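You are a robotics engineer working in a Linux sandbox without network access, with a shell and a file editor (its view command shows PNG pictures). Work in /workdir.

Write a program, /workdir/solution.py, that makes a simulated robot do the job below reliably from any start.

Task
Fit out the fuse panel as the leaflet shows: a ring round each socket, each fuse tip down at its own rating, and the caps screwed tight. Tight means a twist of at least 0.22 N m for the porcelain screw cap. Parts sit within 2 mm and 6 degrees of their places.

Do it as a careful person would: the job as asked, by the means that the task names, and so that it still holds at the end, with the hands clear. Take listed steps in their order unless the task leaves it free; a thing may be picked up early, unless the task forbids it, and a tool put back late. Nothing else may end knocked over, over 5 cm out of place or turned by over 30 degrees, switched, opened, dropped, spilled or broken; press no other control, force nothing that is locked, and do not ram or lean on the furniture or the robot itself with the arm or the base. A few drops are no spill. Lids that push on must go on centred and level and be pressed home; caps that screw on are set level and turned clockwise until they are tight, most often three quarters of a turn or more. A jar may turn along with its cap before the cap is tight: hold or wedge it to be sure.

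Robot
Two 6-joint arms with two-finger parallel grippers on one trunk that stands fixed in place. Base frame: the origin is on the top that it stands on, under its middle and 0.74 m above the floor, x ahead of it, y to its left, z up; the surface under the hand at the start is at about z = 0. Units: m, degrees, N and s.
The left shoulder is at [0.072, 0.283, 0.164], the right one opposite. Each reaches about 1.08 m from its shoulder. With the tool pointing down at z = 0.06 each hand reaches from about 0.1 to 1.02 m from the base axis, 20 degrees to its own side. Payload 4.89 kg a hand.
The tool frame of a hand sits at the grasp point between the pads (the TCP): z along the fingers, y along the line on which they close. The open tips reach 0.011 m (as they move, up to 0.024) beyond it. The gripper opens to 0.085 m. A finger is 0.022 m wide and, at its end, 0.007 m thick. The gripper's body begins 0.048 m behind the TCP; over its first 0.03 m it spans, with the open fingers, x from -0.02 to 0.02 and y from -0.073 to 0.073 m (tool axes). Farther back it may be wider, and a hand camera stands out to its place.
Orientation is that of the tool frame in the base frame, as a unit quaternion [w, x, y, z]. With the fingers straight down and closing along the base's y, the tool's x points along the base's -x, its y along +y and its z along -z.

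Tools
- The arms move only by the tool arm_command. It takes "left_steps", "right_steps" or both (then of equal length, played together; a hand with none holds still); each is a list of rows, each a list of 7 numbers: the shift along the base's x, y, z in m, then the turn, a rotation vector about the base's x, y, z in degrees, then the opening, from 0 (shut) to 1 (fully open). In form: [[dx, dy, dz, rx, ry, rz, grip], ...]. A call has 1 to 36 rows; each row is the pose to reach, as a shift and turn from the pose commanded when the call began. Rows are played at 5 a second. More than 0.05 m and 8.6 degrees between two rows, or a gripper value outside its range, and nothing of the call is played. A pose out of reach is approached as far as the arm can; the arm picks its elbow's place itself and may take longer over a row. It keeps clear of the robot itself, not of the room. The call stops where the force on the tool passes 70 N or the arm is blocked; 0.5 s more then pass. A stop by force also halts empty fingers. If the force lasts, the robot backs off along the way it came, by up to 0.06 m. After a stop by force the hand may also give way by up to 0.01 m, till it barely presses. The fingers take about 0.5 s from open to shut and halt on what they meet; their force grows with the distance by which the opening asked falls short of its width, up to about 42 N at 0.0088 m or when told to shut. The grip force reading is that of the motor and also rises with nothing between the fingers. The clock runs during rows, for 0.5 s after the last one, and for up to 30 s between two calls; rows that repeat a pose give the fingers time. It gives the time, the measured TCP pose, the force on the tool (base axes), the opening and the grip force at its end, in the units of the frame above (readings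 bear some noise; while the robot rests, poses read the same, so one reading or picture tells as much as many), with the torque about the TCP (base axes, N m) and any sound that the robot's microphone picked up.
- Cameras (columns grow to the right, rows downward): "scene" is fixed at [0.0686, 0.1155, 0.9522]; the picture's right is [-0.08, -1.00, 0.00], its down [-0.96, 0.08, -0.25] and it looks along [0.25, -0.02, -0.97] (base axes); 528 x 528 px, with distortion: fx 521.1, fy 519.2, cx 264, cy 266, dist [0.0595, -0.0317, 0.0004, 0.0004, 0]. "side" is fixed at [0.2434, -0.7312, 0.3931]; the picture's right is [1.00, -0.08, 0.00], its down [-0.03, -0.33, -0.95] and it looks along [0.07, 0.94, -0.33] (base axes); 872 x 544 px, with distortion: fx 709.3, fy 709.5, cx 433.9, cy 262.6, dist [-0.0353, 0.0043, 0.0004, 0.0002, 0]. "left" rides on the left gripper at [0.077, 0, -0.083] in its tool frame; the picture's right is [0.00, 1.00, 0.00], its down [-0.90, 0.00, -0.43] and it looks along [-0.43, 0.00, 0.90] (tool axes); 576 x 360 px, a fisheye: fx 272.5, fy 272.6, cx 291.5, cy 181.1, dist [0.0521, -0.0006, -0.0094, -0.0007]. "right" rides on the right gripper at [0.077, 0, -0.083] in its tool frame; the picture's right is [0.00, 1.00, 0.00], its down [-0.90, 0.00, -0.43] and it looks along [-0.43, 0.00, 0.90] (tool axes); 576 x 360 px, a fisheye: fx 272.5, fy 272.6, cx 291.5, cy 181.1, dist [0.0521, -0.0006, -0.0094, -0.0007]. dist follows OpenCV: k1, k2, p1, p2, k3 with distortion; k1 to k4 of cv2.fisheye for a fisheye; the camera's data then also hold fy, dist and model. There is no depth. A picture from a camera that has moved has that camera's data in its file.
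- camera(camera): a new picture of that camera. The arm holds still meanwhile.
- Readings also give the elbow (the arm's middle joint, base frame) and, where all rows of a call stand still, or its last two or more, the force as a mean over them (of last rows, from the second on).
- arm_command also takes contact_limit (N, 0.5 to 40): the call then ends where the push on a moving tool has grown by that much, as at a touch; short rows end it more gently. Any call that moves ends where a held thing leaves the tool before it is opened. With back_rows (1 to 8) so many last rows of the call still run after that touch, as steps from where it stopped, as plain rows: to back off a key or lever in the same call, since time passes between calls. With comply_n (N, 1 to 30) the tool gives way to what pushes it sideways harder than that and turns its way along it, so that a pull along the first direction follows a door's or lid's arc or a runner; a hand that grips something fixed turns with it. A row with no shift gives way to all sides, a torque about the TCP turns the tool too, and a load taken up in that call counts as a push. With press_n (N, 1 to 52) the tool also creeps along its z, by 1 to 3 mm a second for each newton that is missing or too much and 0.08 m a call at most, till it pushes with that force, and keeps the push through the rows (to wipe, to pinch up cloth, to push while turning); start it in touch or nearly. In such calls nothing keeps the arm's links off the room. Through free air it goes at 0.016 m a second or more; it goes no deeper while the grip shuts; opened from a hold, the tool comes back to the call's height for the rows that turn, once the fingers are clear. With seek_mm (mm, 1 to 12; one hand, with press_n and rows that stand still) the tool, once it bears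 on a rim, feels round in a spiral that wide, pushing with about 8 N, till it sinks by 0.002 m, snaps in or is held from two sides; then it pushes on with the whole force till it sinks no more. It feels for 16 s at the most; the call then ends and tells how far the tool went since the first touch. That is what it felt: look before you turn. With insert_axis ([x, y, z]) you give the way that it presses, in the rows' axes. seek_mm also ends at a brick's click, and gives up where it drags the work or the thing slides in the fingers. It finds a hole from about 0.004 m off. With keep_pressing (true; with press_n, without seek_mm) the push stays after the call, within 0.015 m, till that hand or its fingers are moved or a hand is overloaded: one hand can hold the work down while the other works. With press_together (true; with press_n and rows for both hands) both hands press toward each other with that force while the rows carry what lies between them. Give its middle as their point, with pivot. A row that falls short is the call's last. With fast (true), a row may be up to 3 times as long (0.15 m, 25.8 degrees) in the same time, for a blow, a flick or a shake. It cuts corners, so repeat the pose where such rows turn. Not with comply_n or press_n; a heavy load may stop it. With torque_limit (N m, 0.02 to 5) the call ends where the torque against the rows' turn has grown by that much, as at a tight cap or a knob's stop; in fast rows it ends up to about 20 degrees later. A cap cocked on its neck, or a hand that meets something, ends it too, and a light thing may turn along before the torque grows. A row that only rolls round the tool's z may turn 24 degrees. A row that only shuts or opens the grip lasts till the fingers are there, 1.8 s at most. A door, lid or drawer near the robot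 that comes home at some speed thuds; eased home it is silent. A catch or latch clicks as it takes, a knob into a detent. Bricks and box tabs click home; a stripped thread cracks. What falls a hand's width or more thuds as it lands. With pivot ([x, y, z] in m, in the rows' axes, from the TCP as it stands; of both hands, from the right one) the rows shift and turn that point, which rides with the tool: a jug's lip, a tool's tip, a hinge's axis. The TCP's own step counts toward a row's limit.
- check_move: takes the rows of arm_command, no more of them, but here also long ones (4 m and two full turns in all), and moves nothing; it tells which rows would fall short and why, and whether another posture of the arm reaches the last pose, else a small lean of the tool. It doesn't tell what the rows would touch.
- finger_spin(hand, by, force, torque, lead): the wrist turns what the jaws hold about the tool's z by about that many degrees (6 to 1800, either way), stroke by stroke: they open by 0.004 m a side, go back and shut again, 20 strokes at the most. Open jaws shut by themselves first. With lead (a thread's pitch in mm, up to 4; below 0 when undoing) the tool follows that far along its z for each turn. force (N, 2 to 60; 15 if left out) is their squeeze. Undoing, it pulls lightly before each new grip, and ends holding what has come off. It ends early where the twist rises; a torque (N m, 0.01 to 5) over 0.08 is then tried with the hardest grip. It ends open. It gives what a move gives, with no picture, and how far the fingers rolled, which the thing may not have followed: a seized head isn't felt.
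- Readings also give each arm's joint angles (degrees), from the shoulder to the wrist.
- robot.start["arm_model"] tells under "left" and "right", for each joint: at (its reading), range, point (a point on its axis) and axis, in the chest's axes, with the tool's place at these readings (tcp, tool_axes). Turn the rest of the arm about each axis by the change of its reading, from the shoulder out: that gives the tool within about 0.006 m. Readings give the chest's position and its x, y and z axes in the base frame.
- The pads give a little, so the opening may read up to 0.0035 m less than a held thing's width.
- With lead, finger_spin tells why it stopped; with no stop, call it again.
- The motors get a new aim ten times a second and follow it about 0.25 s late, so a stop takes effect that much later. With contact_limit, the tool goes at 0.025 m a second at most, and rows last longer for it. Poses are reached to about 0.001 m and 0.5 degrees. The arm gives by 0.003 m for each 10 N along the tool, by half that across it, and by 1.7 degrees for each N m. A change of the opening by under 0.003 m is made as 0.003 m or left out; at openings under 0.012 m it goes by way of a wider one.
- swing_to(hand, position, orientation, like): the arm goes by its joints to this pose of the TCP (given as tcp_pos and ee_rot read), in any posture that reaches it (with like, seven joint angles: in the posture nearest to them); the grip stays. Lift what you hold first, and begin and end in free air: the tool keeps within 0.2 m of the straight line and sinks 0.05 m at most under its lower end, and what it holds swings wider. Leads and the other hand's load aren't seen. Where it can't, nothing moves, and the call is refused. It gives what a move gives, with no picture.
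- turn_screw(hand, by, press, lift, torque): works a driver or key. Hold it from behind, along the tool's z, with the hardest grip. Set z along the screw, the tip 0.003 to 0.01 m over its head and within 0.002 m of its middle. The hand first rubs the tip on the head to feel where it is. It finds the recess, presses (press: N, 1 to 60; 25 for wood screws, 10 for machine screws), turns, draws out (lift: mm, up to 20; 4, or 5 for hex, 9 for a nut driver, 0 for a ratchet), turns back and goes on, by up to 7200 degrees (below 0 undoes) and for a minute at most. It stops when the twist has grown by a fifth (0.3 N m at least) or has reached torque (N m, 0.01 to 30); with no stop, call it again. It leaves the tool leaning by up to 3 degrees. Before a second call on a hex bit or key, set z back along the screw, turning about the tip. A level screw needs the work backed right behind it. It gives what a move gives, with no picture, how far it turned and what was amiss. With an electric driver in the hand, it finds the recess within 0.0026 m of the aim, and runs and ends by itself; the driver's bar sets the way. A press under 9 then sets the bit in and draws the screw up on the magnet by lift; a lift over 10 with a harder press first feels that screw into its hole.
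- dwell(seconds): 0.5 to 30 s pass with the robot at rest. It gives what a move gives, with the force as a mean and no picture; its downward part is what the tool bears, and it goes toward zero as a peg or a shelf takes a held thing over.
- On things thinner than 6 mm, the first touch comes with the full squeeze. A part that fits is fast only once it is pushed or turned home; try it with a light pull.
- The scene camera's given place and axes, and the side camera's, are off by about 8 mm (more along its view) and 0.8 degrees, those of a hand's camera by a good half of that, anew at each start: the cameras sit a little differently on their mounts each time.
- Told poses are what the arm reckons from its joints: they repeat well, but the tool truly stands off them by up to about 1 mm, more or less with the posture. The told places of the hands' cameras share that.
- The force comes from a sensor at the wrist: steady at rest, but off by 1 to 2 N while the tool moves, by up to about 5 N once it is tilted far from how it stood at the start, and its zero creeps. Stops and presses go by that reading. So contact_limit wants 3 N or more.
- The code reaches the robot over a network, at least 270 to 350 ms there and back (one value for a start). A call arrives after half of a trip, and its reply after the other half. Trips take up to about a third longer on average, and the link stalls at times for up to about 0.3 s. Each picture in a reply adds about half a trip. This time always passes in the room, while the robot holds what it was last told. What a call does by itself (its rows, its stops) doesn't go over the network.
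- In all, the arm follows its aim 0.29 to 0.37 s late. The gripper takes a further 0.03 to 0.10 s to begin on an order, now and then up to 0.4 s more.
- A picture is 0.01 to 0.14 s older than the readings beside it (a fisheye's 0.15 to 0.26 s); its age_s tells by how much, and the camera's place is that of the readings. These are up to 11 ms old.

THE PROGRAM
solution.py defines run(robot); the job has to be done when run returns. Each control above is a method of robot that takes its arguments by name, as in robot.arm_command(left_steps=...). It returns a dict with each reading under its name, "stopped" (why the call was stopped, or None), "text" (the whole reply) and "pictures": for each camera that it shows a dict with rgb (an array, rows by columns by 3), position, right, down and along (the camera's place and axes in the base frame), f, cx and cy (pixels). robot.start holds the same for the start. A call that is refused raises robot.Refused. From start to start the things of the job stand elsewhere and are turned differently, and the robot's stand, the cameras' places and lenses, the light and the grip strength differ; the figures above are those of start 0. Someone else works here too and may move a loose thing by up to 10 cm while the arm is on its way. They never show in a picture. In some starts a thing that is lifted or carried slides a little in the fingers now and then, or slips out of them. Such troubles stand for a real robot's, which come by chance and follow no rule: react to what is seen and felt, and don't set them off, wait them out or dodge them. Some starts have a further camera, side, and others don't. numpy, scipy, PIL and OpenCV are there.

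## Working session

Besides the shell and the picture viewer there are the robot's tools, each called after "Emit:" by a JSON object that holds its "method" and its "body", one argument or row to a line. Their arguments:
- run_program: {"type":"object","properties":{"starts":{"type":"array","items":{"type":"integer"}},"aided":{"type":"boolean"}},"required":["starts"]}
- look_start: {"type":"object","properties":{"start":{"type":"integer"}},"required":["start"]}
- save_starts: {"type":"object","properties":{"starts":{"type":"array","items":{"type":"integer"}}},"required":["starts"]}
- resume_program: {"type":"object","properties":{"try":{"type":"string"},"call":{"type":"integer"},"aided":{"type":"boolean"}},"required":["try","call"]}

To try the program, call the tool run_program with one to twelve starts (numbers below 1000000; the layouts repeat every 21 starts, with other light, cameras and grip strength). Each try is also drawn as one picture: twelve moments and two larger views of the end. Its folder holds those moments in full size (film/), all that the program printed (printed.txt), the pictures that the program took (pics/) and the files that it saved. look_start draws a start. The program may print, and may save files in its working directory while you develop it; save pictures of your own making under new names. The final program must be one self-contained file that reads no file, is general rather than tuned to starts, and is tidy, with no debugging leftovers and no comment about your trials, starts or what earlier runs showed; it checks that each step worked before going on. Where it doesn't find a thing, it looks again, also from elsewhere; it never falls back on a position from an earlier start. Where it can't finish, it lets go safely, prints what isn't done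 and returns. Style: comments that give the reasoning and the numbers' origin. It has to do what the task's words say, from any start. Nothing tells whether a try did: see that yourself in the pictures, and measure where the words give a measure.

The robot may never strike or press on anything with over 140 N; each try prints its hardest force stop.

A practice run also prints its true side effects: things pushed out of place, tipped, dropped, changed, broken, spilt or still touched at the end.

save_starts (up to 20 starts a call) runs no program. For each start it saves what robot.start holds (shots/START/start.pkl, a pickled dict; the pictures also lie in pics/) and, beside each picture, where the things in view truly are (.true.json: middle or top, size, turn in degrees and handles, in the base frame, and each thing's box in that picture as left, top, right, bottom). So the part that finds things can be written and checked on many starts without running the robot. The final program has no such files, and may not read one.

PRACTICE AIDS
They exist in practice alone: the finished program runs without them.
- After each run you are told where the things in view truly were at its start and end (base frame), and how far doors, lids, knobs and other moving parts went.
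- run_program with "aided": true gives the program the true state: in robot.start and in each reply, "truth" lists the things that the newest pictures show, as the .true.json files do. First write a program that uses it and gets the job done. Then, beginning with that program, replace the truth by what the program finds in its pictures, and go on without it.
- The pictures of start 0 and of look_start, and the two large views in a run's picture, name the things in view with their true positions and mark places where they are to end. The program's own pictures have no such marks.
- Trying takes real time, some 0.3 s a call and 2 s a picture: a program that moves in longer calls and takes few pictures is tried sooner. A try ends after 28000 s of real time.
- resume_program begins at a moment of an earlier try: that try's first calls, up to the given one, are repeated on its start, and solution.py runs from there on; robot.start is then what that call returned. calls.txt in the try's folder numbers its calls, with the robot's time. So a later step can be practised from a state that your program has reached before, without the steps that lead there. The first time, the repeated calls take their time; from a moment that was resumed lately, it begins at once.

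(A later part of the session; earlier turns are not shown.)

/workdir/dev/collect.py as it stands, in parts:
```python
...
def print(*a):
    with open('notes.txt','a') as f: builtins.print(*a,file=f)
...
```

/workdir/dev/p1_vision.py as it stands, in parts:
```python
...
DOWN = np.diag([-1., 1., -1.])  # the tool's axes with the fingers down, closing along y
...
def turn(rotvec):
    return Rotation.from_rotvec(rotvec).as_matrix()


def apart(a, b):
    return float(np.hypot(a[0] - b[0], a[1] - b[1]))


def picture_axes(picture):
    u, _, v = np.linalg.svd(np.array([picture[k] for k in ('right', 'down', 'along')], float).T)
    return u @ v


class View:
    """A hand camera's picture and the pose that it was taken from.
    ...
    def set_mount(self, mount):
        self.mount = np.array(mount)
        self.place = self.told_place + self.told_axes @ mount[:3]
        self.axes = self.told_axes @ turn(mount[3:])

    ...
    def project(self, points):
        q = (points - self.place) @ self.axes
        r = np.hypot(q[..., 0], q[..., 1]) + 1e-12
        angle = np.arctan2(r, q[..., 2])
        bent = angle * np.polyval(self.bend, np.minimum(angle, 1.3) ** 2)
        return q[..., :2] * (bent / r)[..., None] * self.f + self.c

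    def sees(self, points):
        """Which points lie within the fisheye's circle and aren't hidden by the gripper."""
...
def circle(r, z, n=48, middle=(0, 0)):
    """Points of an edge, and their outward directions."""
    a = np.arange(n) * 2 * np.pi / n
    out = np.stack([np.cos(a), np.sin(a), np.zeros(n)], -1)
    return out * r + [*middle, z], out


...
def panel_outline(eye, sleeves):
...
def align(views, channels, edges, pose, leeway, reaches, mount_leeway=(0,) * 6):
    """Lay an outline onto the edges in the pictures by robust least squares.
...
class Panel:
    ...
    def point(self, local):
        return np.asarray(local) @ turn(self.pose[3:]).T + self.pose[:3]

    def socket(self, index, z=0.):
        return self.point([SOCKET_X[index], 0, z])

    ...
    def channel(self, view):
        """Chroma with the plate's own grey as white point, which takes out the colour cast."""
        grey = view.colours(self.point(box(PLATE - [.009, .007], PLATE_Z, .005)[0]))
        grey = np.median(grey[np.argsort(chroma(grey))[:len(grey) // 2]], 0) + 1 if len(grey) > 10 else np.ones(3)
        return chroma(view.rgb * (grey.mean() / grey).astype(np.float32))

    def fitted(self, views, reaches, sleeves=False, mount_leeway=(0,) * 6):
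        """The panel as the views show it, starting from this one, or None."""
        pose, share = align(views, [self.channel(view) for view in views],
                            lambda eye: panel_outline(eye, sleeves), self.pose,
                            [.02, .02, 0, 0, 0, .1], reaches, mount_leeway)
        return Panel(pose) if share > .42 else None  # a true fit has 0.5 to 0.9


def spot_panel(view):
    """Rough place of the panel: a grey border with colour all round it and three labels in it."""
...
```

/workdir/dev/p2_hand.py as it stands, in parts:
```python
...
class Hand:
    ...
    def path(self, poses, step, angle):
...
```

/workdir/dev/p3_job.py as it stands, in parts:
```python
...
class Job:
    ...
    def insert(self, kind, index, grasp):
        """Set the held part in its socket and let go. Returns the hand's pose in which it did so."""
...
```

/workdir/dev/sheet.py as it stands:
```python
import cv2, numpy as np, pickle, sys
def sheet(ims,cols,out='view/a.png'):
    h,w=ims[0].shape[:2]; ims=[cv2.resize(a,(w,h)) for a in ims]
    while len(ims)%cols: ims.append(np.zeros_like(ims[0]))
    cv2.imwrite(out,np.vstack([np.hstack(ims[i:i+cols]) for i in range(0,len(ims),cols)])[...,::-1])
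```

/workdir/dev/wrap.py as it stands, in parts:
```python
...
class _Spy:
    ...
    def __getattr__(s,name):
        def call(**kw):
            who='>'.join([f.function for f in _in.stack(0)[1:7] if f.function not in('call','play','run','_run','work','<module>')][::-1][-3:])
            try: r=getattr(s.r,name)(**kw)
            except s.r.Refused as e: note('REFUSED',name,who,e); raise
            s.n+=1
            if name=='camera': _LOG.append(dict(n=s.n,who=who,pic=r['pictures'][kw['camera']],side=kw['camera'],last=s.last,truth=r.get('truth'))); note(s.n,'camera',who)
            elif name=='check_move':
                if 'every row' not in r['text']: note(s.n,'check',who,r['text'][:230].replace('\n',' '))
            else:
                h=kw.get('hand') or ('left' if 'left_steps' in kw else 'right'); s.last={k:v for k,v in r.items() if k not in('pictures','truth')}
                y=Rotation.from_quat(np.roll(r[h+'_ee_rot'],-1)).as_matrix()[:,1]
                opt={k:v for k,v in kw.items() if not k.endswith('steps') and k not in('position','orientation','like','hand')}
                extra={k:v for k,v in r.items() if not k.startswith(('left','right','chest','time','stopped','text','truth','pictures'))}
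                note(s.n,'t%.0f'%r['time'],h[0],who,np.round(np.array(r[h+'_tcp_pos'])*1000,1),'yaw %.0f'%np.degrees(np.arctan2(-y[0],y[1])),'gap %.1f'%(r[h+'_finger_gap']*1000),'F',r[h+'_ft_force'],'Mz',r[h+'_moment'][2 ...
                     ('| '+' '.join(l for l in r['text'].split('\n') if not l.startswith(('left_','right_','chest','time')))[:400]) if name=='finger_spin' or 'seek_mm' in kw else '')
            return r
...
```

Emit:
{"method": "run_program", "body": {
  "starts": [0,1,2,3]
}}

```text
start 0: the program ran to its end; ended at 535 s after 205 calls; force stops 0; side effects: none; picture: runs/012_start0/film.png
truly, at the start (base frame, m): fuse panel middle [0.285, -0.012, 0.027], turned 132.0 degrees; porcelain ring middle [0.145, 0.229, 0.01], turned 35.0 degrees; ten amp fuse middle [0.311, 0.194, 0.029], turned -90.0 degrees; porcelain ring middle [0.311, 0.266, 0.014], turned -90.0 degrees; twenty amp fuse middle [0.381, 0.194, 0.029], turned -90.0 degrees; porcelain ring middle [0.381, 0.266, 0.014], turned -90.0 degrees; twenty-five amp fuse middle [0.241, 0.194, 0.029], turned -90.0 degrees; porcelain screw cap middle [0.236, -0.218, 0.025], turned 85.0 degrees; porcelain screw cap middle [0.306, -0.223, 0.025], turned 85.0 degrees; porcelain screw cap middle [0.376, -0.229, 0.025], turned 85.0 degrees; fuse panel leaflet middle [0.557, -0.009, 0.133], turned -92.0 degrees; box of crimp lugs middle [0.738, -0.015, 0.2], turned -91.0 degrees; box of crimp lugs middle [0.738, -0.016, 0.16], turned -90.0 degrees; box of terminals middle [0.748, -0.169, 0.215], turned -90.0 degrees; box of terminals middle [0.748, -0.167, 0.165], turned -91.0 degrees; box of wood screws middle [0.733, 0.126, 0.17], turned -91.0 degrees
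truly, at the end (base frame, m): fuse panel middle [0.284, -0.012, 0.027], turned 132.0 degrees; porcelain ring middle [0.337, -0.07, 0.042], turned -33.0 degrees; ten amp fuse middle [0.337, -0.07, 0.041], turned -122.0 degrees; porcelain ring middle [0.283, -0.011, 0.042], turned -108.0 degrees; twenty amp fuse middle [0.284, -0.012, 0.041], turned -124.0 degrees; porcelain ring middle [0.232, 0.046, 0.042], turned -72.0 degrees; twenty-five amp fuse middle [0.231, 0.046, 0.041], turned -123.0 degrees; porcelain screw cap middle [0.337, -0.07, 0.063], turned 88.0 degrees; porcelain screw cap middle [0.284, -0.012, 0.063], turned 87.0 degrees; porcelain screw cap middle [0.232, 0.046, 0.063], turned 88.0 degrees; fuse tray middle [0.311, 0.23, 0.014], turned -90.0 degrees; fuse panel leaflet middle [0.557, -0.009, 0.133], turned -92.0 degrees; fuse cap tray middle [0.306, -0.223, 0.006], turned -95.0 degrees

start 1: the program ran to its end; ended at 538 s after 205 calls; force stops 0; side effects: none; picture: runs/012_start1/film.png
truly, at the start (base frame, m): fuse panel middle [0.267, 0.0, 0.027], turned 32.0 degrees; porcelain ring middle [0.145, 0.273, 0.01], turned 24.0 degrees; ten amp fuse middle [0.311, 0.194, 0.029], turned -90.0 degrees; porcelain ring middle [0.311, 0.266, 0.014], turned -90.0 degrees; twenty amp fuse middle [0.381, 0.194, 0.029], turned -90.0 degrees; porcelain ring middle [0.381, 0.266, 0.014], turned -90.0 degrees; twenty-five amp fuse middle [0.241, 0.194, 0.029], turned -90.0 degrees; porcelain screw cap middle [0.237, -0.215, 0.025], turned 88.0 degrees; porcelain screw cap middle [0.307, -0.218, 0.025], turned 88.0 degrees; porcelain screw cap middle [0.377, -0.221, 0.025], turned 88.0 degrees; box of crimp lugs middle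 [0.738, 0.417, 0.16], turned -91.0 degrees; box of wood screws middle [0.733, 0.544, 0.23], turned -91.0 degrees; box of terminals middle [0.748, 0.265, 0.165], turned -89.0 degrees; box of wood screws middle [0.733, 0.545, 0.17], turned -90.0 degrees; box of crimp lugs middle [0.832, 0.416, 0.2], turned -89.0 degrees; box of crimp lugs middle [0.832, 0.414, 0.16], turned -89.0 degrees
truly, at the end (base frame, m): fuse panel middle [0.266, 0.002, 0.027], turned 32.0 degrees; porcelain ring middle [0.201, -0.039, 0.042], turned -30.0 degrees; ten amp fuse middle [0.2, -0.04, 0.041], turned -72.0 degrees; porcelain ring middle [0.266, 0.001, 0.042], turned -88.0 degrees; twenty amp fuse middle [0.266, 0.002, 0.041], turned -72.0 degrees; porcelain ring middle [0.333, 0.043, 0.042], turned -88.0 degrees; twenty-five amp fuse middle [0.333, 0.042, 0.041], turned -72.0 degrees; porcelain screw cap middle [0.2, -0.039, 0.063], turned 126.0 degrees; porcelain screw cap middle [0.266, 0.002, 0.063], turned 125.0 degrees; porcelain screw cap middle [0.332, 0.043, 0.063], turned 125.0 degrees; fuse panel leaflet middle [0.558, 0.003, 0.133], turned -88.0 degrees; fuse tray middle [0.311, 0.23, 0.014], turned -90.0 degrees; fuse cap tray middle [0.307, -0.218, 0.006], turned -92.0 degrees; box of crimp lugs middle [0.738, -0.015, 0.2], turned -91.0 degrees; box of wood screws middle [0.733, 0.126, 0.17], turned -91.0 degrees; box of crimp lugs middle [0.738, -0.016, 0.16], turned -90.0 degrees

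start 2: the program ran to its end; ended at 574 s after 224 calls; force stops 0; side effects: none; picture: runs/012_start2/film.png
truly, at the start (base frame, m): fuse panel middle [0.293, -0.026, 0.027], turned -108.0 degrees; porcelain ring middle [0.148, 0.255, 0.01], turned -37.0 degrees; ten amp fuse middle [0.311, 0.194, 0.029], turned -90.0 degrees; porcelain ring middle [0.311, 0.266, 0.014], turned -90.0 degrees; twenty amp fuse middle [0.381, 0.194, 0.029], turned -90.0 degrees; porcelain ring middle [0.381, 0.266, 0.014], turned -90.0 degrees; twenty-five amp fuse middle [0.241, 0.194, 0.029], turned -90.0 degrees; porcelain screw cap middle [0.241, -0.23, 0.025], turned 90.0 degrees; porcelain screw cap middle [0.311, -0.23, 0.025], turned 90.0 degrees; porcelain screw cap middle [0.381, -0.23, 0.025], turned 90.0 degrees; box of terminals middle [0.748, 0.265, 0.165], turned -89.0 degrees; box of crimp lugs middle [0.738, 0.417, 0.16], turned -91.0 degrees; box of terminals middle [0.748, -0.169, 0.215], turned -90.0 degrees; box of crimp lugs middle [0.738, -0.015, 0.2], turned -91.0 degrees; box of wood screws middle [0.733, 0.544, 0.23], turned -91.0 degrees; box of terminals middle [0.748, -0.167, 0.165], turned -91.0 degrees
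truly, at the end (base frame, m): fuse panel middle [0.292, -0.025, 0.027], turned -108.0 degrees; porcelain ring middle [0.316, 0.049, 0.042], turned -85.0 degrees; ten amp fuse middle [0.316, 0.048, 0.041], turned -32.0 degrees; porcelain ring middle [0.292, -0.026, 0.042], turned 62.0 degrees; twenty amp fuse middle [0.292, -0.026, 0.041], turned -33.0 degrees; porcelain ring middle [0.268, -0.099, 0.042], turned -48.0 degrees; twenty-five amp fuse middle [0.268, -0.1, 0.041], turned -34.0 degrees; porcelain screw cap middle [0.316, 0.049, 0.064], turned 102.0 degrees; porcelain screw cap middle [0.292, -0.025, 0.064], turned 88.0 degrees; porcelain screw cap middle [0.268, -0.1, 0.063], turned 82.0 degrees; fuse cap tray middle [0.311, -0.23, 0.006], turned -90.0 degrees; fuse panel leaflet middle [0.553, -0.036, 0.133], turned -88.0 degrees; fuse tray middle [0.311, 0.23, 0.014], turned -90.0 degrees

start 3: the program ran to its end; ended at 521 s after 223 calls; force stops 0; side effects: none; picture: runs/012_start3/film.png
truly, at the start (base frame, m): fuse panel middle [0.284, 0.045, 0.027], turned 176.0 degrees; porcelain ring middle [0.185, 0.329, 0.01], turned 17.0 degrees; ten amp fuse middle [0.311, 0.194, 0.029], turned -90.0 degrees; porcelain ring middle [0.311, 0.266, 0.014], turned -90.0 degrees; twenty amp fuse middle [0.381, 0.194, 0.029], turned -90.0 degrees; porcelain ring middle [0.381, 0.266, 0.014], turned -90.0 degrees; twenty-five amp fuse middle [0.241, 0.194, 0.029], turned -90.0 degrees; porcelain screw cap middle [0.245, -0.181, 0.025], turned 83.0 degrees; porcelain screw cap middle [0.315, -0.189, 0.025], turned 83.0 degrees; porcelain screw cap middle [0.384, -0.197, 0.025], turned 83.0 degrees; box of crimp lugs middle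 [0.738, -0.015, 0.2], turned -91.0 degrees; fuse panel leaflet middle [0.552, 0.009, 0.133], turned -93.0 degrees; box of crimp lugs middle [0.738, -0.016, 0.16], turned -90.0 degrees; box of terminals middle [0.748, -0.169, 0.215], turned -90.0 degrees; box of wood screws middle [0.733, 0.126, 0.17], turned -91.0 degrees; box of terminals middle [0.748, -0.167, 0.165], turned -91.0 degrees
truly, at the end (base frame, m): fuse panel middle [0.283, 0.046, 0.027], turned 176.0 degrees; porcelain ring middle [0.361, 0.04, 0.042], turned -138.0 degrees; ten amp fuse middle [0.361, 0.04, 0.041], turned -108.0 degrees; porcelain ring middle [0.284, 0.046, 0.042], turned -64.0 degrees; twenty amp fuse middle [0.283, 0.045, 0.041], turned -96.0 degrees; porcelain ring middle [0.206, 0.052, 0.042], turned -29.0 degrees; twenty-five amp fuse middle [0.205, 0.052, 0.041], turned -94.0 degrees; porcelain screw cap middle [0.361, 0.04, 0.063], turned 100.0 degrees; porcelain screw cap middle [0.283, 0.046, 0.063], turned 89.0 degrees; porcelain screw cap middle [0.205, 0.051, 0.063], turned 79.0 degrees; fuse tray middle [0.311, 0.23, 0.014], turned -90.0 degrees; fuse cap tray middle [0.315, -0.189, 0.006], turned -97.0 degrees; fuse panel leaflet middle [0.552, 0.009, 0.133], turned -93.0 degrees
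```

```bash
cd /workdir && cut -c1-420 runs/012_start0/notes.txt | head -130
```

```text
1 t1 l use>fold>go [459.9 321.4 300. ] yaw -0 gap 85.3 F [0.3, -0.4, 0.0] Mz -0.01    
2 t3 l use>fold>swing [438.7 318.4 434.2] yaw 5 gap 85.3 F [0.5, -0.1, 0.3] Mz -0.01    
3 t5 l use>fold>swing [349.7 654.  565.5] yaw 60 gap 85.3 F [0.3, -0.7, 0.2] Mz 0.0    
4 t7 l use>fold>swing [132.5 778.1 622.2] yaw 100 gap 85.3 F [0.2, -0.3, 0.2] Mz -0.01    
5 t10 l use>fold>swing [-172.8  745.5  624.5] yaw 145 gap 85.3 F [0.5, 0.4, 0.2] Mz 0.0    
6 t11 r use>unfold>swing [ 439.2 -318.7  434. ] yaw -5 gap 85.3 F [0.4, -0.1, -0.2] Mz 0.0    
8 t15 r calibrate>lookouts>go [ 2.597e+02 -2.000e-01  2.397e+02] yaw -0 gap 85.3 F [0.4, -0.4, 0.2] Mz 0.01    
9 camera calibrate>lookouts>look
11 t20 r use>calibrate>go [287.9 -11.4 134.8] yaw -66 gap 85.3 F [-0.1, -0.2, 0.5] Mz 0.02    
12 camera use>calibrate>look
14 t26 r use>calibrate>go [287.1 -10.9 120.2] yaw 44 gap 85.3 F [0.1, 0.0, 0.0] Mz 0.01    
15 camera use>calibrate>look
17 t31 r use>calibrate>go [287.3 -11.1 134.8] yaw 154 gap 85.3 F [-0.3, -0.3, -0.5] Mz -0.01    
18 camera use>calibrate>look
20 t39 r fit>pick>go [143.7 226.6  87.8] yaw 20 gap 60.0 F [0.3, 0.2, 0.0] Mz 0.02    
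21 camera fit>pick>look
22 t41 r pick>take>go [145.  228.   53.5] yaw 20 gap 60.0 F [-0.1, -0.1, 0.1] Mz 0.01    
23 t43 r pick>take>feel [145.  228.3  27.5] yaw 20 gap 60.0 F [0.4, -0.2, 0.5] Mz 0.02 {'contact_limit': 5}   
24 camera pick>take>look
25 t46 r pick>take>jaws [144.9 228.3  27.9] yaw 20 gap 46.4 F [0.2, 0.1, 0.6] Mz 0.02    
26 t48 r pick>take>go [144.8 228.2 145. ] yaw 20 gap 46.4 F [0.4, 0.0, -0.4] Mz 0.01    
28 t51 r insert>bring>go [337.1 -70.6 145.2] yaw -47 gap 46.4 F [0.1, -0.1, -0.2] Mz 0.0    
29 camera insert>bring>look
30 t53 r fit>insert>go [337.4 -70.6  93.4] yaw -47 gap 46.4 F [0.0, 0.0, 0.1] Mz 0.02    
31 t56 r fit>insert>feel [337.3 -70.5  60.2] yaw -47 gap 46.4 F [0.7, 0.2, 1.3] Mz 0.03 {'contact_limit': 4} stopped in row 8 (right hand): the force on the tool changed  
32 t58 r fit>let_go>jaws [337.2 -70.5  60.1] yaw -47 gap 57.6 F [0.3, 0.1, 0.0] Mz 0.02    
33 t59 r fit>let_go>go [337.3 -70.6 127.8] yaw -47 gap 57.6 F [0.3, -0.1, 0.1] Mz 0.0    
34 camera fit>seated>look
36 t64 r fit>pick>go [309.8 265.5  94.1] yaw -30 gap 60.4 F [0.3, 0.3, 0.3] Mz 0.02    
37 camera fit>pick>look
38 t66 r pick>take>go [311.6 265.5  59.9] yaw -30 gap 60.4 F [0.5, 0.1, 0.3] Mz 0.0    
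39 t68 r pick>take>feel [311.9 265.8  34.2] yaw -30 gap 60.4 F [0.3, -0.3, 0.4] Mz 0.01 {'contact_limit': 5}   
40 camera pick>take>look
41 t71 r pick>take>jaws [311.8 265.8  34.4] yaw -30 gap 48.0 F [0.1, -0.1, 0.7] Mz 0.01    
42 t72 r pick>take>go [311.7 265.8 144.8] yaw -30 gap 48.0 F [0.3, -0.1, -0.8] Mz 0.0    
44 t76 r insert>bring>go [284.5 -13.4 144.5] yaw -47 gap 48.0 F [0.5, 0.4, -0.2] Mz 0.0    
45 camera insert>bring>look
46 t78 r fit>insert>go [285.7 -13.9  95.9] yaw -47 gap 48.0 F [0.5, 0.0, 0.2] Mz 0.02    
47 t80 r fit>insert>feel [285.6 -13.1  82.1] yaw -47 gap 48.0 F [-0.3, 0.2, -1.0] Mz 0.0 {'contact_limit': 4} stopped in row 5 (right hand): the force on the tool changed  
48 t86 r fit>insert [283.9 -12.   62.4] yaw -48 gap 48.0 F [1.6, -0.4, 0.8] Mz 0.02 {'press_n': 6, 'seek_mm': 3} stopped in row 2 (right hand): it sank and bears again, or i {'the right tool went since the first touch': [-0.0016, 0.0015, 0.0]} | right joints allow a turn about the tool's z of: [80.0, -260.0] the right tool went since the first touch: [-0.0016, 0.0015, 0.0] stopped in row 2 (right hand): it sank and b
49 t88 r fit>let_go>jaws [283.9 -12.   62.3] yaw -48 gap 56.8 F [0.9, 0.1, 0.7] Mz 0.01    
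50 t90 r fit>let_go>go [284.  -11.9 128.5] yaw -48 gap 56.8 F [0.1, 0.2, -0.4] Mz -0.01    
51 camera fit>seated>look
53 t94 r fit>pick>go [379.1 265.8  93.7] yaw -30 gap 59.6 F [0.6, -0.2, 0.0] Mz 0.01    
54 camera fit>pick>look
55 t96 r pick>take>go [380.9 265.8  59.9] yaw -30 gap 59.6 F [0.5, 0.1, 0.5] Mz 0.02    
56 t98 r pick>take>feel [380.8 265.6  33.9] yaw -30 gap 59.6 F [0.1, -0.2, 0.5] Mz 0.01 {'contact_limit': 5}   
57 camera pick>take>look
58 t101 r pick>take>jaws [380.8 265.6  34.2] yaw -30 gap 48.0 F [0.1, 0.2, 0.5] Mz 0.0    
59 t102 r pick>take>go [381.2 266.2 145.1] yaw -30 gap 48.0 F [-0.1, 0.3, -0.8] Mz 0.0    
61 t106 r insert>bring>go [232.6  44.3 144.6] yaw -47 gap 48.0 F [0.1, 0.1, -0.8] Mz 0.0    
62 camera insert>bring>look
64 t109 r refind_panel>lookouts>go [ 2.601e+02 -2.000e-01  2.398e+02] yaw -0 gap 48.0 F [0.2, 0.0, -1.0] Mz -0.01    
65 camera refind_panel>lookouts>look
67 t114 r insert>bring>go [231.6  45.3 145.3] yaw -48 gap 48.0 F [0.9, -0.2, -0.3] Mz 0.02    
68 camera insert>bring>look
70 t118 r refind_panel>lookouts>go [ 2.599e+02 -2.000e-01  2.397e+02] yaw 0 gap 48.0 F [0.3, 0.3, -0.6] Mz 0.0    
71 camera refind_panel>lookouts>look
73 t122 r insert>bring>go [231.6  45.1 144.8] yaw -12 gap 48.0 F [0.1, -0.3, -0.4] Mz 0.02    
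74 camera insert>bring>look
75 t124 r fit>insert>go [232.   44.7  96.3] yaw -12 gap 48.0 F [-0.1, 0.0, -0.3] Mz 0.0    
76 t126 r fit>insert>feel [232.2  44.9  61.9] yaw -12 gap 48.0 F [0.4, -0.5, 0.4] Mz 0.01 {'contact_limit': 4} stopped in row 8 (right hand): the force on the tool changed  
77 t128 r fit>let_go>jaws [232.2  44.9  61.9] yaw -12 gap 56.8 F [0.1, -0.2, 0.0] Mz 0.01    
78 t129 r fit>let_go>go [232.1  44.9 128.1] yaw -13 gap 56.8 F [0.1, 0.1, -0.6] Mz 0.0    
79 camera fit>seated>look
81 t133 r fit>pick>go [311.9 193.3 120.7] yaw -10 gap 39.6 F [0.5, -0.3, 0.1] Mz 0.01    
82 camera fit>pick>look
83 t136 r pick>take>go [312.1 193.7  90.6] yaw -10 gap 39.6 F [0.5, -0.4, 0.1] Mz 0.02    
84 t138 r pick>take>feel [312.  193.6  60.5] yaw -10 gap 39.6 F [0.4, -0.2, -0.1] Mz 0.01 {'contact_limit': 5}   
85 camera pick>take>look
86 t140 r pick>take>jaws [312.  193.7  60.8] yaw -10 gap 20.8 F [0.6, -0.4, 0.6] Mz 0.02    
87 t142 r pick>take>go [311.8 193.6 144.9] yaw -10 gap 20.8 F [0.1, 0.3, -0.6] Mz 0.01    
89 t145 r insert>bring>go [337.7 -70.8 144.6] yaw -47 gap 20.8 F [0.0, 0.2, -0.4] Mz 0.01    
90 camera insert>bring>look
91 t147 r fit>insert>go [337.2 -70.2 122.8] yaw -47 gap 20.8 F [0.6, 0.4, 0.0] Mz 0.01    
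92 t150 r fit>insert>feel [337.8 -71.   80.1] yaw -47 gap 20.8 F [0.2, 0.0, -0.1] Mz 0.02 {'contact_limit': 4}   
93 t151 r fit>let_go>jaws [337.8 -71.   80.1] yaw -47 gap 37.6 F [0.5, 0.0, 0.4] Mz 0.0    
94 t153 r fit>let_go>go [337.5 -71.2 127.4] yaw -47 gap 37.6 F [0.6, -0.4, -0.4] Mz 0.0    
95 camera fit>seated>look
97 t157 r fit>pick>go [381.7 194.4 120.3] yaw -20 gap 40.4 F [0.7, 0.2, -0.4] Mz 0.02    
98 camera fit>pick>look
99 t159 r pick>take>go [381.6 193.4  90.7] yaw -20 gap 40.4 F [0.5, -0.2, -0.1] Mz 0.01    
100 t162 r pick>take>feel [381.6 194.   60.5] yaw -20 gap 40.4 F [0.7, 0.4, -0.2] Mz 0.02 {'contact_limit': 5}   
101 camera pick>take>look
102 t164 r pick>take>jaws [381.7 194.   60.7] yaw -20 gap 21.2 F [0.4, 0.1, 1.4] Mz 0.01    
103 t166 r pick>take>go [381.7 194.1 144.7] yaw -20 gap 21.2 F [0.7, -0.1, -0.7] Mz 0.0    
105 t168 r insert>bring>go [284.2 -13.7 145. ] yaw -47 gap 21.2 F [0.8, 0.3, -0.9] Mz 0.0    
106 camera insert>bring>look
107 t171 r fit>insert>go [284.7 -12.9 122.4] yaw -47 gap 21.2 F [1.1, -0.2, 0.2] Mz 0.02    
108 t173 r fit>insert>feel [285.  -12.7  80.3] yaw -47 gap 21.2 F [0.4, 0.0, -0.3] Mz 0.01 {'contact_limit': 4}   
109 t175 r fit>let_go>jaws [285.  -12.7  80.2] yaw -47 gap 37.6 F [0.0, -0.2, 0.0] Mz 0.0    
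110 t176 r fit>let_go>go [284.6 -13.  128.3] yaw -47 gap 37.6 F [0.8, 0.2, -0.2] Mz -0.01    
111 camera fit>seated>look
113 t180 r fit>pick>go [241.6 193.8 120.5] yaw -20 gap 40.4 F [0.1, 0.1, 0.0] Mz 0.02    
114 camera fit>pick>look
115 t182 r pick>take>go [241.5 193.8  90.3] yaw -20 gap 40.4 F [0.6, 0.0, 0.1] Mz 0.02    
116 t184 r pick>take>feel [241.4 193.   60.8] yaw -20 gap 40.4 F [0.5, 0.6, 0.6] Mz 0.0 {'contact_limit': 5}   
117 camera pick>take>look
118 t187 r pick>take>jaws [241.5 193.1  61. ] yaw -20 gap 21.2 F [0.6, 0.1, 0.5] Mz 0.01    
119 t188 r pick>take>go [241.4 193.6 144.7] yaw -20 gap 21.2 F [0.9, 0.3, -0.3] Mz -0.01    
121 t191 r insert>bring>go [231.8  44.5 144.2] yaw -48 gap 21.2 F [0.7, 0.3, -0.5] Mz 0.0    
122 camera insert>bring>look
123 t193 r fit>insert>go [231.9  45.1 123.2] yaw -48 gap 21.2 F [0.3, 0.2, -0.3] Mz 0.01    
124 t196 r fit>insert>feel [232.3  45.   79.7] yaw -48 gap 21.2 F [0.7, -0.3, 0.0] Mz 0.02 {'contact_limit': 4}   
125 t197 r fit>let_go>jaws [232.4  45.   79.9] yaw -47 gap 37.6 F [0.5, -0.2, 0.3] Mz 0.02    
126 t199 r fit>let_go>go [232.1  44.8 127.9] yaw -47 gap 37.6 F [0.4, 0.1, 0.1] Mz 0.0    
127 camera fit>seated>look
129 t203 r refind_panel>lookouts>go [260.   -0.5 239.9] yaw 0 gap 85.3 F [0.4, 0.7, -0.5] Mz 0.0    
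130 camera refind_panel>lookouts>look
131 t208 r fit>seated>go [232.4  44.6 128. ] yaw 104 gap 85.3 F [0.3, 0.3, 0.4] Mz 0.01    
132 camera fit>seated>look
133 t211 r use>fold>go [232.3  44.7 299.8] yaw 104 gap 85.3 F [0.2, 0.0, 0.1] Mz -0.01    
134 t214 r use>fold>swing [ 438.8 -318.3  434.6] yaw -5 gap 85.3 F [0.5, -0.2, 0.0] Mz 0.0    
135 t216 r use>fold>swing [ 349.5 -654.3  565.4] yaw -60 gap 85.3 F [0.6, 0.0, 0.5] Mz -0.01    
136 t218 r use>fold>swing [ 132.6 -778.   622.5] yaw -100 gap 85.3 F [0.7, 0.3, 0.2] Mz 0.01    
137 t220 r use>fold>swing [-172.7 -746.3  623.8] yaw -145 gap 85.3 F [0.5, -0.2, 0.1] Mz 0.0    
138 t222 l use>unfold>swing [133.4 778.1 622.7] yaw 100 gap 85.3 F [-0.1, -0.3, 0.3] Mz 0.0    
139 t224 l use>unfold>swing [349.5 653.5 565.3] yaw 60 gap 85.3 F [-0.2, 0.1, 0.7] Mz 0.01    
140 t226 l use>unfold>swing [439.  318.2 434.2] yaw 5 gap 85.3 F [0.6, 0.3, 0.0] Mz 0.01    
142 t230 l calibrate>lookouts>go [2.596e+02 2.000e-01 2.399e+02] yaw 0 gap 85.3 F [0.1, 0.1, 0.7] Mz 0.0    
143 camera calibrate>lookouts>look
145 t236 l use>calibrate>go [286.  -12.8 134.4] yaw 63 gap 85.3 F [-0.1, 0.1, 0.6] Mz 0.02    
146 camera use>calibrate>look
148 t241 l use>calibrate>go [286.4 -12.7 119.8] yaw -47 gap 85.3 F [-0.3, -0.2, 0.8] Mz 0.02    
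149 camera use>calibrate>look
151 t246 l use>calibrate>go [286.4 -13.7 134.9] yaw -156 gap 85.3 F [0.5, 0.1, -0.7] Mz -0.01    
152 camera use>calibrate>look
154 t254 l fit>pick>go [ 237.5 -216.9  105.7] yaw -20 gap 50.4 F [-0.5, 0.2, 0.2] Mz 0.01    
155 camera fit>pick>look
156 t256 l pick>take>go [ 236.3 -217.3   81.5] yaw -20 gap 50.4 F [-0.1, -0.2, 0.1] Mz 0.02    
```

```bash
cd /workdir && for s in 0 1 2 3; do grep -E "screw|seek" runs/012_start$s/notes.txt | cut -c1-700; done
```

```text
48 t86 r fit>insert [283.9 -12.   62.4] yaw -48 gap 48.0 F [1.6, -0.4, 0.8] Mz 0.02 {'press_n': 6, 'seek_mm': 3} stopped in row 2 (right hand): it sank and bears again, or i {'the right tool went since the first touch': [-0.0016, 0.0015, 0.0]} | right joints allow a turn about the tool's z of: [80.0, -260.0] the right tool went since the first touch: [-0.0016, 0.0015, 0.0] stopped in row 2 (right hand): it sank and bears again, or is held from two sides; the commanded pose is now the measured one
166 t335 l fit>screw [337.4 -69.9  83.4] yaw 163 gap 51.2 F [0.2, -0.2, 0.4] Mz 0.01 {'by': 1500, 'force': 20, 'torque': 0.35, 'lead': 3.0}  {'fingers rolled': 1050.0, 'strokes': 7} | fingers rolled: 1050.0 strokes: 7
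183 t368 l fit>insert [283.7 -12.6  92.8] yaw -47 gap 34.4 F [1.7, -0.4, 1.7] Mz 0.01 {'press_n': 6, 'seek_mm': 3} stopped in row 2 (left hand): it sank and bears again, or is {'the left tool went since the first touch': [-0.0009, 0.0002, -0.0021]} | left joints allow a turn about the tool's z of: [170.0, -170.0] the left tool went since the first touch: [-0.0009, 0.0002, -0.0021] stopped in row 2 (left hand): it sank and bears again, or is held from two sides; the commanded pose is now the measured one
184 t437 l fit>screw [284.6 -12.2  84.5] yaw 163 gap 51.2 F [0.0, 0.0, 0.2] Mz 0.02 {'by': 1500, 'force': 20, 'torque': 0.35, 'lead': 3.0}  {'fingers rolled': 1050.0, 'strokes': 7} | fingers rolled: 1050.0 strokes: 7
201 t530 l fit>screw [231.9  45.5  84. ] yaw 163 gap 51.2 F [0.4, 0.0, 0.1] Mz 0.03 {'by': 1500, 'force': 20, 'torque': 0.35, 'lead': 3.0}  {'fingers rolled': 1050.0, 'strokes': 7} | fingers rolled: 1050.0 strokes: 7
166 t259 l fit>insert [200.4 -40.1  92.2] yaw 32 gap 34.9 F [-0.1, -1.2, 1.0] Mz 0.01 {'press_n': 6, 'seek_mm': 3} stopped in row 2 (left hand): it sank and bears again, or is {'the left tool went since the first touch': [-0.0005, 0.0005, -0.0023]} | left joints allow a turn about the tool's z of: [260.0, -80.0] the left tool went since the first touch: [-0.0005, 0.0005, -0.0023] stopped in row 2 (left hand): it sank and bears again, or is held from two sides; the commanded pose is now the measured one
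167 t335 l fit>screw [199.7 -39.1  83.6] yaw -105 gap 51.5 F [-0.1, -0.2, -0.3] Mz 0.0 {'by': 1500, 'force': 20, 'torque': 0.35, 'lead': 3.0} the twist at the wrist rose to the torque asked for {'fingers rolled': 1082.0, 'strokes': 8} | fingers rolled: 1082.0 strokes: 8 stopped: the twist at the wrist rose to the torque asked for
184 t435 l fit>screw [266.    1.1  84. ] yaw -105 gap 51.5 F [0.4, -0.2, -0.1] Mz -0.01 {'by': 1500, 'force': 20, 'torque': 0.35, 'lead': 3.0} the twist at the wrist rose to the torque asked for {'fingers rolled': 1072.0, 'strokes': 8} | fingers rolled: 1072.0 strokes: 8 stopped: the twist at the wrist rose to the torque asked for
201 t533 l fit>screw [332.2  43.1  84.1] yaw -105 gap 51.5 F [0.1, 0.4, 0.0] Mz 0.0 {'by': 1500, 'force': 20, 'torque': 0.35, 'lead': 3.0} the twist at the wrist rose to the torque asked for {'fingers rolled': 1062.0, 'strokes': 8} | fingers rolled: 1062.0 strokes: 8 stopped: the twist at the wrist rose to the torque asked for
70 t120 r fit>insert [293.7 -26.3  66.1] yaw 108 gap 46.5 F [-0.3, -0.6, 0.8] Mz 0.01 {'press_n': 6, 'seek_mm': 3} stopped in row 2 (right hand): it sank and bears again, or i {'the right tool went since the first touch': [0.0004, -0.0001, -0.0202]} | right joints allow a turn about the tool's z of: [240.0, -110.0] the right tool went since the first touch: [0.0004, -0.0001, -0.0202] stopped in row 2 (right hand): it sank and bears again, or is held from two sides; the commanded pose is now the measured one
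176 t359 l fit>screw [316.   49.1  84.7] yaw 172 gap 51.5 F [0.1, 0.0, 0.5] Mz -0.01 {'by': 1500, 'force': 20, 'torque': 0.35, 'lead': 3.0}  {'fingers rolled': 980.0, 'strokes': 6} | fingers rolled: 980.0 strokes: 6
198 t464 l fit>screw [291.  -24.5  87.1] yaw 163 gap 51.5 F [0.2, 0.2, -0.4] Mz -0.02 {'by': 1500, 'force': 20, 'torque': 0.35, 'lead': 3.0}  {'fingers rolled': 990.0, 'strokes': 7} | fingers rolled: 990.0 strokes: 7
220 t568 l fit>screw [267.7 -98.7  84. ] yaw 152 gap 51.5 F [-0.3, 0.8, -0.4] Mz 0.02 {'by': 1500, 'force': 20, 'torque': 0.35, 'lead': 3.0}  {'fingers rolled': 1000.0, 'strokes': 7} | fingers rolled: 1000.0 strokes: 7
32 t57 r fit>insert [361.4  39.7  66.5] yaw -4 gap 46.4 F [-0.3, -0.2, 0.8] Mz 0.02 {'press_n': 6, 'seek_mm': 3} stopped in row 2 (right hand): it sank and bears again, or i {'the right tool went since the first touch': [-0.0007, -0.0002, -0.0199]} | right joints allow a turn about the tool's z of: [120.0, -220.0] the right tool went since the first touch: [-0.0007, -0.0002, -0.0199] stopped in row 2 (right hand): it sank and bears again, or is held from two sides; the commanded pose is now the measured one
161 t305 l fit>screw [360.7  40.   84. ] yaw 176 gap 51.6 F [0.7, -0.9, 0.9] Mz -0.02 {'by': 1500, 'force': 20, 'torque': 0.35, 'lead': 3.0}  {'fingers rolled': 1080.0, 'strokes': 7} | fingers rolled: 1080.0 strokes: 7
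178 t394 l fit>screw [283.2  45.8  84.2] yaw 165 gap 51.6 F [0.3, -0.4, 1.1] Mz -0.01 {'by': 1500, 'force': 20, 'torque': 0.35, 'lead': 3.0}  {'fingers rolled': 1090.0, 'strokes': 7} | fingers rolled: 1090.0 strokes: 7
219 t516 l fit>screw [205.   52.1  84.4] yaw 156 gap 51.6 F [0.2, -0.6, 0.6] Mz -0.01 {'by': 1500, 'force': 20, 'torque': 0.35, 'lead': 3.0}  {'fingers rolled': 990.0, 'strokes': 7} | fingers rolled: 990.0 strokes: 7
```

View /workdir/runs/012_start0/film.png

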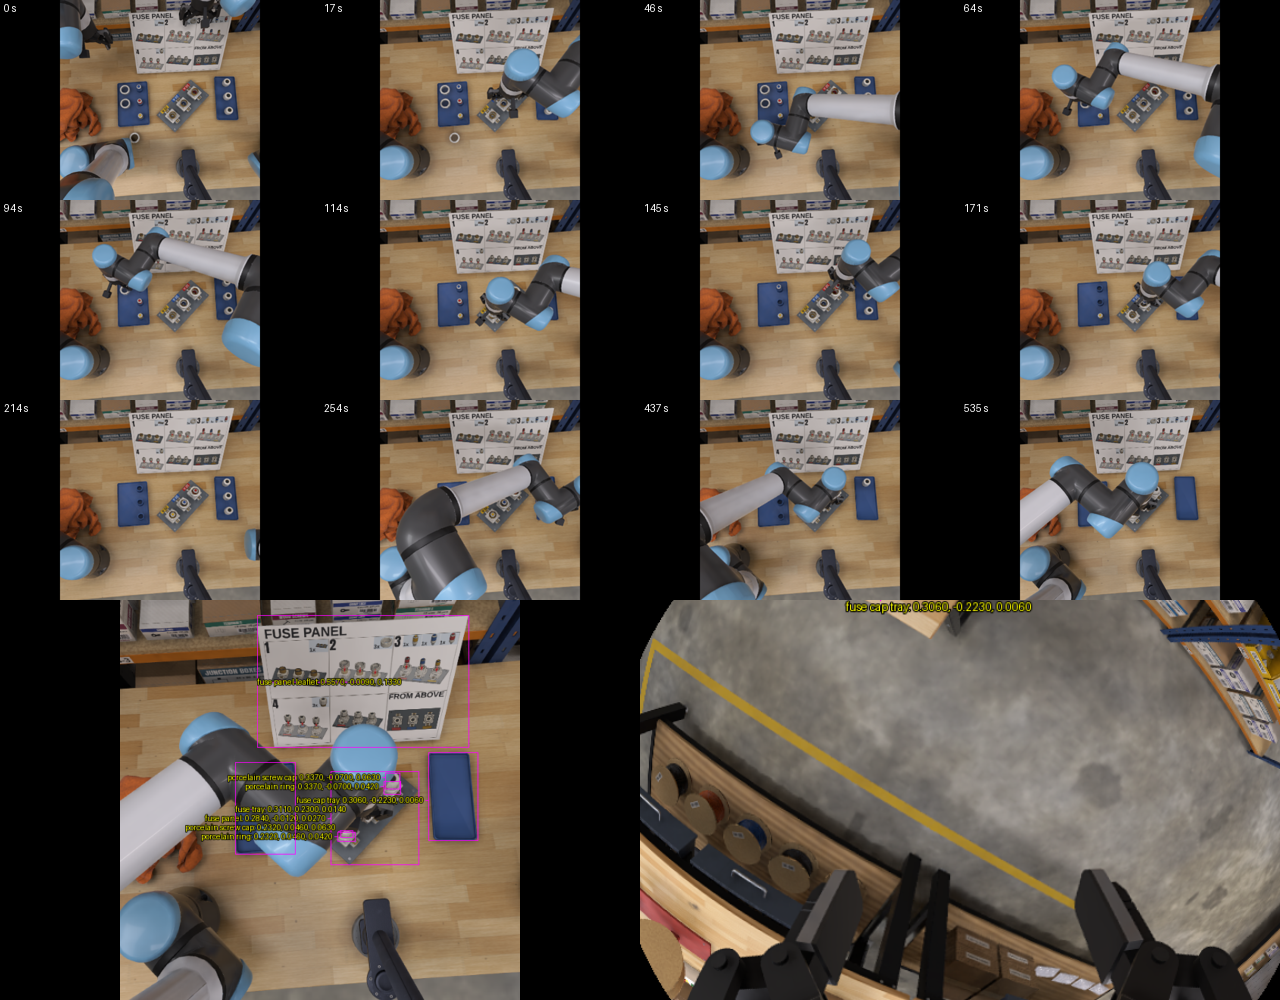

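```bash
cd /workdir && cat dev/ds.py dev/draw.py; sed -n 1,40p dev/t_vis.py; for s in 0 1 2 3; do echo $s; grep -c refind runs/012_start$s/notes.txt; done
```

```text
import pickle,glob,numpy as np,sys
sys.path.insert(0,'/workdir/dev'); sys.path.insert(0,'/workdir')
from sheet import sheet
RUNS=sorted(glob.glob('/workdir/runs/009_*/log.pkl')+glob.glob('/workdir/runs/010_*/log.pkl')+glob.glob('/workdir/runs/011_*/log.pkl'))
def logs(sel=None):
    for f in RUNS:
        n=int(f.split('start')[1].split('/')[0])
        if sel is None or n in sel: yield n,pickle.load(open(f,'rb'))
import cv2,numpy as np
def draw(d,k=2,crop=None):
    view,uv,normal,off,good,group,pts=d
    im=cv2.resize(view.rgb.clip(0,255).astype(np.uint8),None,fx=k,fy=k,interpolation=cv2.INTER_CUBIC)
    for p,nn,o,g in zip(uv,normal,off,good):
        a=(p+.5)*k-.5; b=(p+nn*o+.5)*k-.5
        cv2.circle(im,tuple(int(v*16) for v in a),16,(0,255,0) if g and abs(o)<.7 else (255,0,255),-1,cv2.LINE_AA,4)
    if crop:
        c=((uv.min(0)+uv.max(0))/2*k).astype(int); im=np.pad(im,((crop,crop),(crop,crop),(0,0)))[c[1]:c[1]+2*crop,c[0]:c[0]+2*crop]
    return im
import sys,time; sys.path.insert(0,'/workdir/dev')
from ds import *
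from p1_vision import *
np.set_printoptions(precision=2,suppress=True,linewidth=170)
MS=(.003,.003,.006,.006,.006,.006)
def kind_of(name): return RING if 'ring' in name else FUSE if 'amp' in name else CAP if 'screw cap' in name else None
COL={'ten':'red','twenty':'blue','twenty-five':'yellow'}
def views(L,side):
    es=[e for e in L if e['side']==side]; e=es[0]; nom=((np.array(e['pic']['position'])-e['pos'])@e['R'],e['R'].T@picture_axes(e['pic']))
    V=[View(e['pic'],e['pos'],e['gap'],nom,np.zeros(6)) for e in es]
    p=spot_panel(V[0]).fitted(V[:4],(20,14,9,6,4,3,3),side=='right',MS)
    for v in V[4:]: v.set_mount(V[0].mount)
    return es,V,p
if __name__=='__main__':
  S={}; tt=[]
  for n,L in logs():
    for side in('right','left'):
        es,V,p=views(L,side); lab=[p.label(i,V[:4]) for i in range(3)]
        if lab!=['red','blue','yellow']: print(n,lab)
        for i,(e,v) in enumerate(zip(es,V)):
            k=kind_of(e['tag'])
            if e['tag'].startswith(('survey','pre')):
                t0=time.time(); P=find_parts(v,p); tt.append(time.time()-t0)
                T=[(kind_of(t['name']),np.array(t['centre'])+[0,0,t['size'][2]/2],COL.get(t['name'].split()[0])) for t in e['truth'] if kind_of(t['name'])]
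                for q in P:
                    m=[t for t in T if t[0] is q.kind and apart(t[1],q.top)<.008 and t[2]==q.colour]
                    if not m: print('FP',n,side,i,q.kind.name,q.top*1000,q.colour)
                    elif abs(m[0][1][2]-q.top[2])>.002: print('Z',n,side,i,q.kind.name,q.top*1000,m[0][1]*1000,round(v.slant(q.top)))
                for t in T:
                    if min(apart(t[1],p.socket(j)) for j in range(3))>.02 and v.slant(t[1])<40 and v.sees(circle(t[0].radius,0)[0]+t[1]).all() and not any(q.kind is t[0] and apart(t[1],q.top)<.008 for q in P): print('MISS',n,side,i,t[0].name,t[1]*1000,round(v.slant(t[1])))
                if k: tgt=min([q for q in P if q.kind is k],key=lambda q:apart(q.top,e['pos']),default=None)
            if e['tag'].startswith('grip') and tgt: H=v.tool@DOWN; g=np.array([*((tgt.top-v.tcp)@H*[1,0,1]),np.degrees(np.arcsin(H[2,0]))])
            if e['tag'].startswith('over'):
                h=find_held(v,k,g)
                if h is not g: print('HELD',n,side,i,k.name,None if h is None else (h-g)*[1000,1000,1000,1])
                if p.fitted([v],(5,3,2)) is None: print('PANEL',n,side,i)
            if e['tag'].startswith('done'):
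                q=p.fitted([v],(5,3,2))
                if q is None: print('PANEL',n,side,i); q=p
                j=min(range(3),key=lambda j:apart(q.socket(j),e['pos']))
0
6
1
6
2
10
3
12
```

```bash
cd /workdir && cat > dev/rl.py <<'E'
# load a dev run's pictures as Views, calibrated as the program does
import pickle,sys,glob,re,numpy as np,cv2
sys.path.insert(0,'/workdir/dev')
from sheet import sheet
import p1_vision as P
from p1_vision import *
np.set_printoptions(precision=2,suppress=True,linewidth=170)
def load(run):
    L=pickle.load(open(f'/workdir/runs/{run}/log.pkl','rb')); nom={}; out=[]
    for e in L:
        s=e['side']; pos=np.array(e['last'][s+'_tcp_pos']); R=Rotation.from_quat(np.roll(e['last'][s+'_ee_rot'],-1)).as_matrix()
        if s not in nom: nom[s]=((e['pic']['position']-pos)@R,R.T@picture_axes(e['pic']))
        v=View(e['pic'],pos,e['last'][s+'_finger_gap'],nom[s],np.zeros(6)); v.n=e['n']; v.who=e['who']; v.side=s; v.truth=e.get('truth'); v.raw=e['pic']['rgb']; out.append(v)
    return out
def calib(V):
    pan={}
    for s in('right','left'):
        vs=[v for v in V if v.side==s]; c=[v for v in vs if 'calibrate' in v.who][-4:]
        if not c: continue
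        p=spot_panel(c[0]).fitted([c[0]],(12,8,5,3,2),mount_leeway=(0,0,.006,.01,.01,0)); c[0].set_mount(np.zeros(6))
        pan[s]=p.fitted(c,(20,14,9,6,4,3,3),s=='right',(.003,.003,.006,.006,.006,.006))
        for v in vs: v.set_mount(c[0].mount)
    return pan
def overlay(v,pts,k=2,col=(0,255,0)):
    im=cv2.resize(v.raw,None,fx=k,fy=k,interpolation=cv2.INTER_CUBIC)
    for p,s in zip(v.project(pts),v.sees(pts)):
        a=(p+.5)*k-.5; cv2.circle(im,tuple(int(x*16) for x in a),16,col if s else (255,0,255),-1,cv2.LINE_AA,4)
    cv2.putText(im,f'{v.n} {v.who}',(5,20),0,.6,(255,255,0),2)
    return im
def panel_pts(p,v): return p.point(panel_outline((v.place-p.pose[:3])@turn(p.pose[3:]),False)[:,:3])
E
cat > /tmp/a.py <<'E'
from rl import *
for run in ['012_start0','012_start3']:
  V=load(run); pan=calib(V); ims=[]
  print(run,{k:(p.pose[:2]*1000,p.yaw) for k,p in pan.items()})
  for v in V:
    if 'bring' in v.who or 'seated' in v.who:
        p=pan[v.side]
        pose,share=align([v],[p.channel(v)],lambda eye:panel_outline(eye,False),p.pose,[.02,.02,0,0,0,.1],(7,4,3,2))
        j=min(range(3),key=lambda j:apart(p.socket(j),v.tcp)); fr=v.tool@DOWN
        print(v.n,v.who[-12:],j,'relyaw %.0f'%((np.degrees(np.arctan2(-fr[0,1],fr[1,1]))-p.yaw+180)%360-180),(Panel(pose).socket(j)-p.socket(j))[:2]*1000,'%.2f %.2f'%(np.degrees(pose[5])-p.yaw,share))
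        if run=='012_start0' and v.n in(45,62,106,127): ims.append(overlay(v,panel_pts(p,v),1))
  if ims: sheet(ims,2)
E
cd dev && python /tmp/a.py 2>&1 || PYTHONPATH=/workdir/dev python /tmp/a.py
```

```text
Traceback (most recent call last):
  File "/tmp/a.py", line 1, in <module>
    from rl import *
ModuleNotFoundError: No module named 'rl'Traceback (most recent call last):
  File "/tmp/a.py", line 1, in <module>
    from rl import *
  File "/workdir/dev/rl.py", line 2, in <module>
    import pickle,sys,glob,re,numpy as np,cv2
ModuleNotFoundError: No module named 'cv2'
```

```bash
cd /workdir && echo "PYTHONPATH=$PYTHONPATH"; sed -i '1i import sys; sys.path.insert(0,"/workdir/dev")' /tmp/a.py && python /tmp/a.py; cat dev/sheet.py
```

```text
012_start0 {'right': (array([284.76, -12.64]), np.float64(132.6776228819758)), 'left': (array([284.61, -12.72]), np.float64(132.61029766070638))}
29 t>bring>look 0 relyaw -180 [-0.44 -0.55] -0.01 0.86
34 >seated>look 0 relyaw -180 [-0.32 -0.43] -0.01 0.87
45 t>bring>look 1 relyaw -180 [ 0.27 -0.36] -0.04 0.50
51 >seated>look 1 relyaw 179 [ 0.29 -0.3 ] 0.04 0.76
62 t>bring>look 2 relyaw -180 [ 0.64 -0.1 ] 0.06 0.67
68 t>bring>look 2 relyaw 180 [ 0.64 -0.16] 0.04 0.66
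74 t>bring>look 2 relyaw -145 [0.6  0.06] 0.02 0.61
79 >seated>look 2 relyaw -145 [ 0.65 -0.05] -0.07 0.73
90 t>bring>look 0 relyaw -180 [-0.49 -0.59] -0.01 0.88
95 >seated>look 0 relyaw -180 [-0.32 -0.5 ] -0.04 0.89
106 t>bring>look 1 relyaw -180 [-0.18 -0.39] -0.02 0.84
111 >seated>look 1 relyaw -180 [ 0.21 -0.32] -0.07 0.85
122 t>bring>look 2 relyaw 180 [ 0.35 -0.07] 0.04 0.82
127 >seated>look 2 relyaw -180 [ 0.24 -0.27] 0.09 0.86
132 >seated>look 2 relyaw -29 [0.2  0.15] 0.03 0.72
163 t>bring>look 0 relyaw -180 [-0.4  -0.08] -0.01 0.89
169 >seated>look 0 relyaw 31 [-0.41  0.5 ] -0.04 0.91
180 t>bring>look 1 relyaw 180 [0.09 0.2 ] -0.07 0.68
187 >seated>look 1 relyaw 31 [-0.13  0.54] -0.04 0.89
198 t>bring>look 2 relyaw -180 [0.02 0.45] -0.02 0.84
204 >seated>look 2 relyaw 31 [-0.06  0.93] 0.02 0.79
012_start3 {'right': (array([283.45,  45.06]), np.float64(175.81080652272072)), 'left': (array([283.18,  45.69]), np.float64(175.55236501108857))}
29 t>bring>look 0 relyaw -180 [0.59 0.89] -0.05 0.85
35 >seated>look 0 relyaw -180 [-0.01 -0.27] -0.03 0.88
46 t>bring>look 1 relyaw -180 [0.58 0.33] -0.09 0.65
51 >seated>look 1 relyaw -180 [ 0.42 -0.19] -0.07 0.73
62 t>bring>look 2 relyaw 180 [ 0.57 -0.15] 0.03 0.78
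68 t>bring>look 2 relyaw 180 [ 0.35 -0.09] 0.02 0.75
74 t>bring>look 2 relyaw -145 [ 0.67 -0.12] 0.05 0.56
79 >seated>look 2 relyaw -145 [ 0.53 -0.  ] 0.02 0.77
90 t>bring>look 0 relyaw -180 [-0.2  -0.05] -0.07 0.85
95 >seated>look 0 relyaw -180 [-0.29 -0.18] -0.03 0.87
106 t>bring>look 1 relyaw -180 [ 0.21 -0.2 ] -0.06 0.82
111 >seated>look 1 relyaw -180 [ 0.31 -0.15] -0.14 0.80
122 t>bring>look 2 relyaw 180 [ 0.29 -0.13] -0.11 0.78
127 >seated>look 2 relyaw 180 [ 0.41 -0.03] -0.01 0.81
158 t>bring>look 0 relyaw 180 [-0.14  0.07] -0.01 0.87
164 >seated>look 0 relyaw 0 [-0.23  0.73] 0.23 0.86
175 t>bring>look 1 relyaw -180 [-0.07  0.26] 0.09 0.68
181 >seated>look 1 relyaw -11 [-0.5   0.54] 0.20 0.73
192 t>bring>look 2 relyaw -180 [-0.26 -0.36] 0.22 0.75
198 t>bring>look 2 relyaw -180 [-0.06 -0.17] 0.26 0.78
204 t>bring>look 2 relyaw -145 [-0.18 -0.15] 0.23 0.57
210 t>bring>look 2 relyaw -145 [-0.12 -0.16] 0.17 0.58
216 t>bring>look 2 relyaw 70 [-0.34  0.06] 0.27 0.83
222 >seated>look 2 relyaw -20 [-0.45  0.31] 0.00 0.74
import cv2, numpy as np, pickle, sys
def sheet(ims,cols,out='view/a.png'):
    h,w=ims[0].shape[:2]; ims=[cv2.resize(a,(w,h)) for a in ims]
    while len(ims)%cols: ims.append(np.zeros_like(ims[0]))
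    cv2.imwrite(out,np.vstack([np.hstack(ims[i:i+cols]) for i in range(0,len(ims),cols)])[...,::-1])
```

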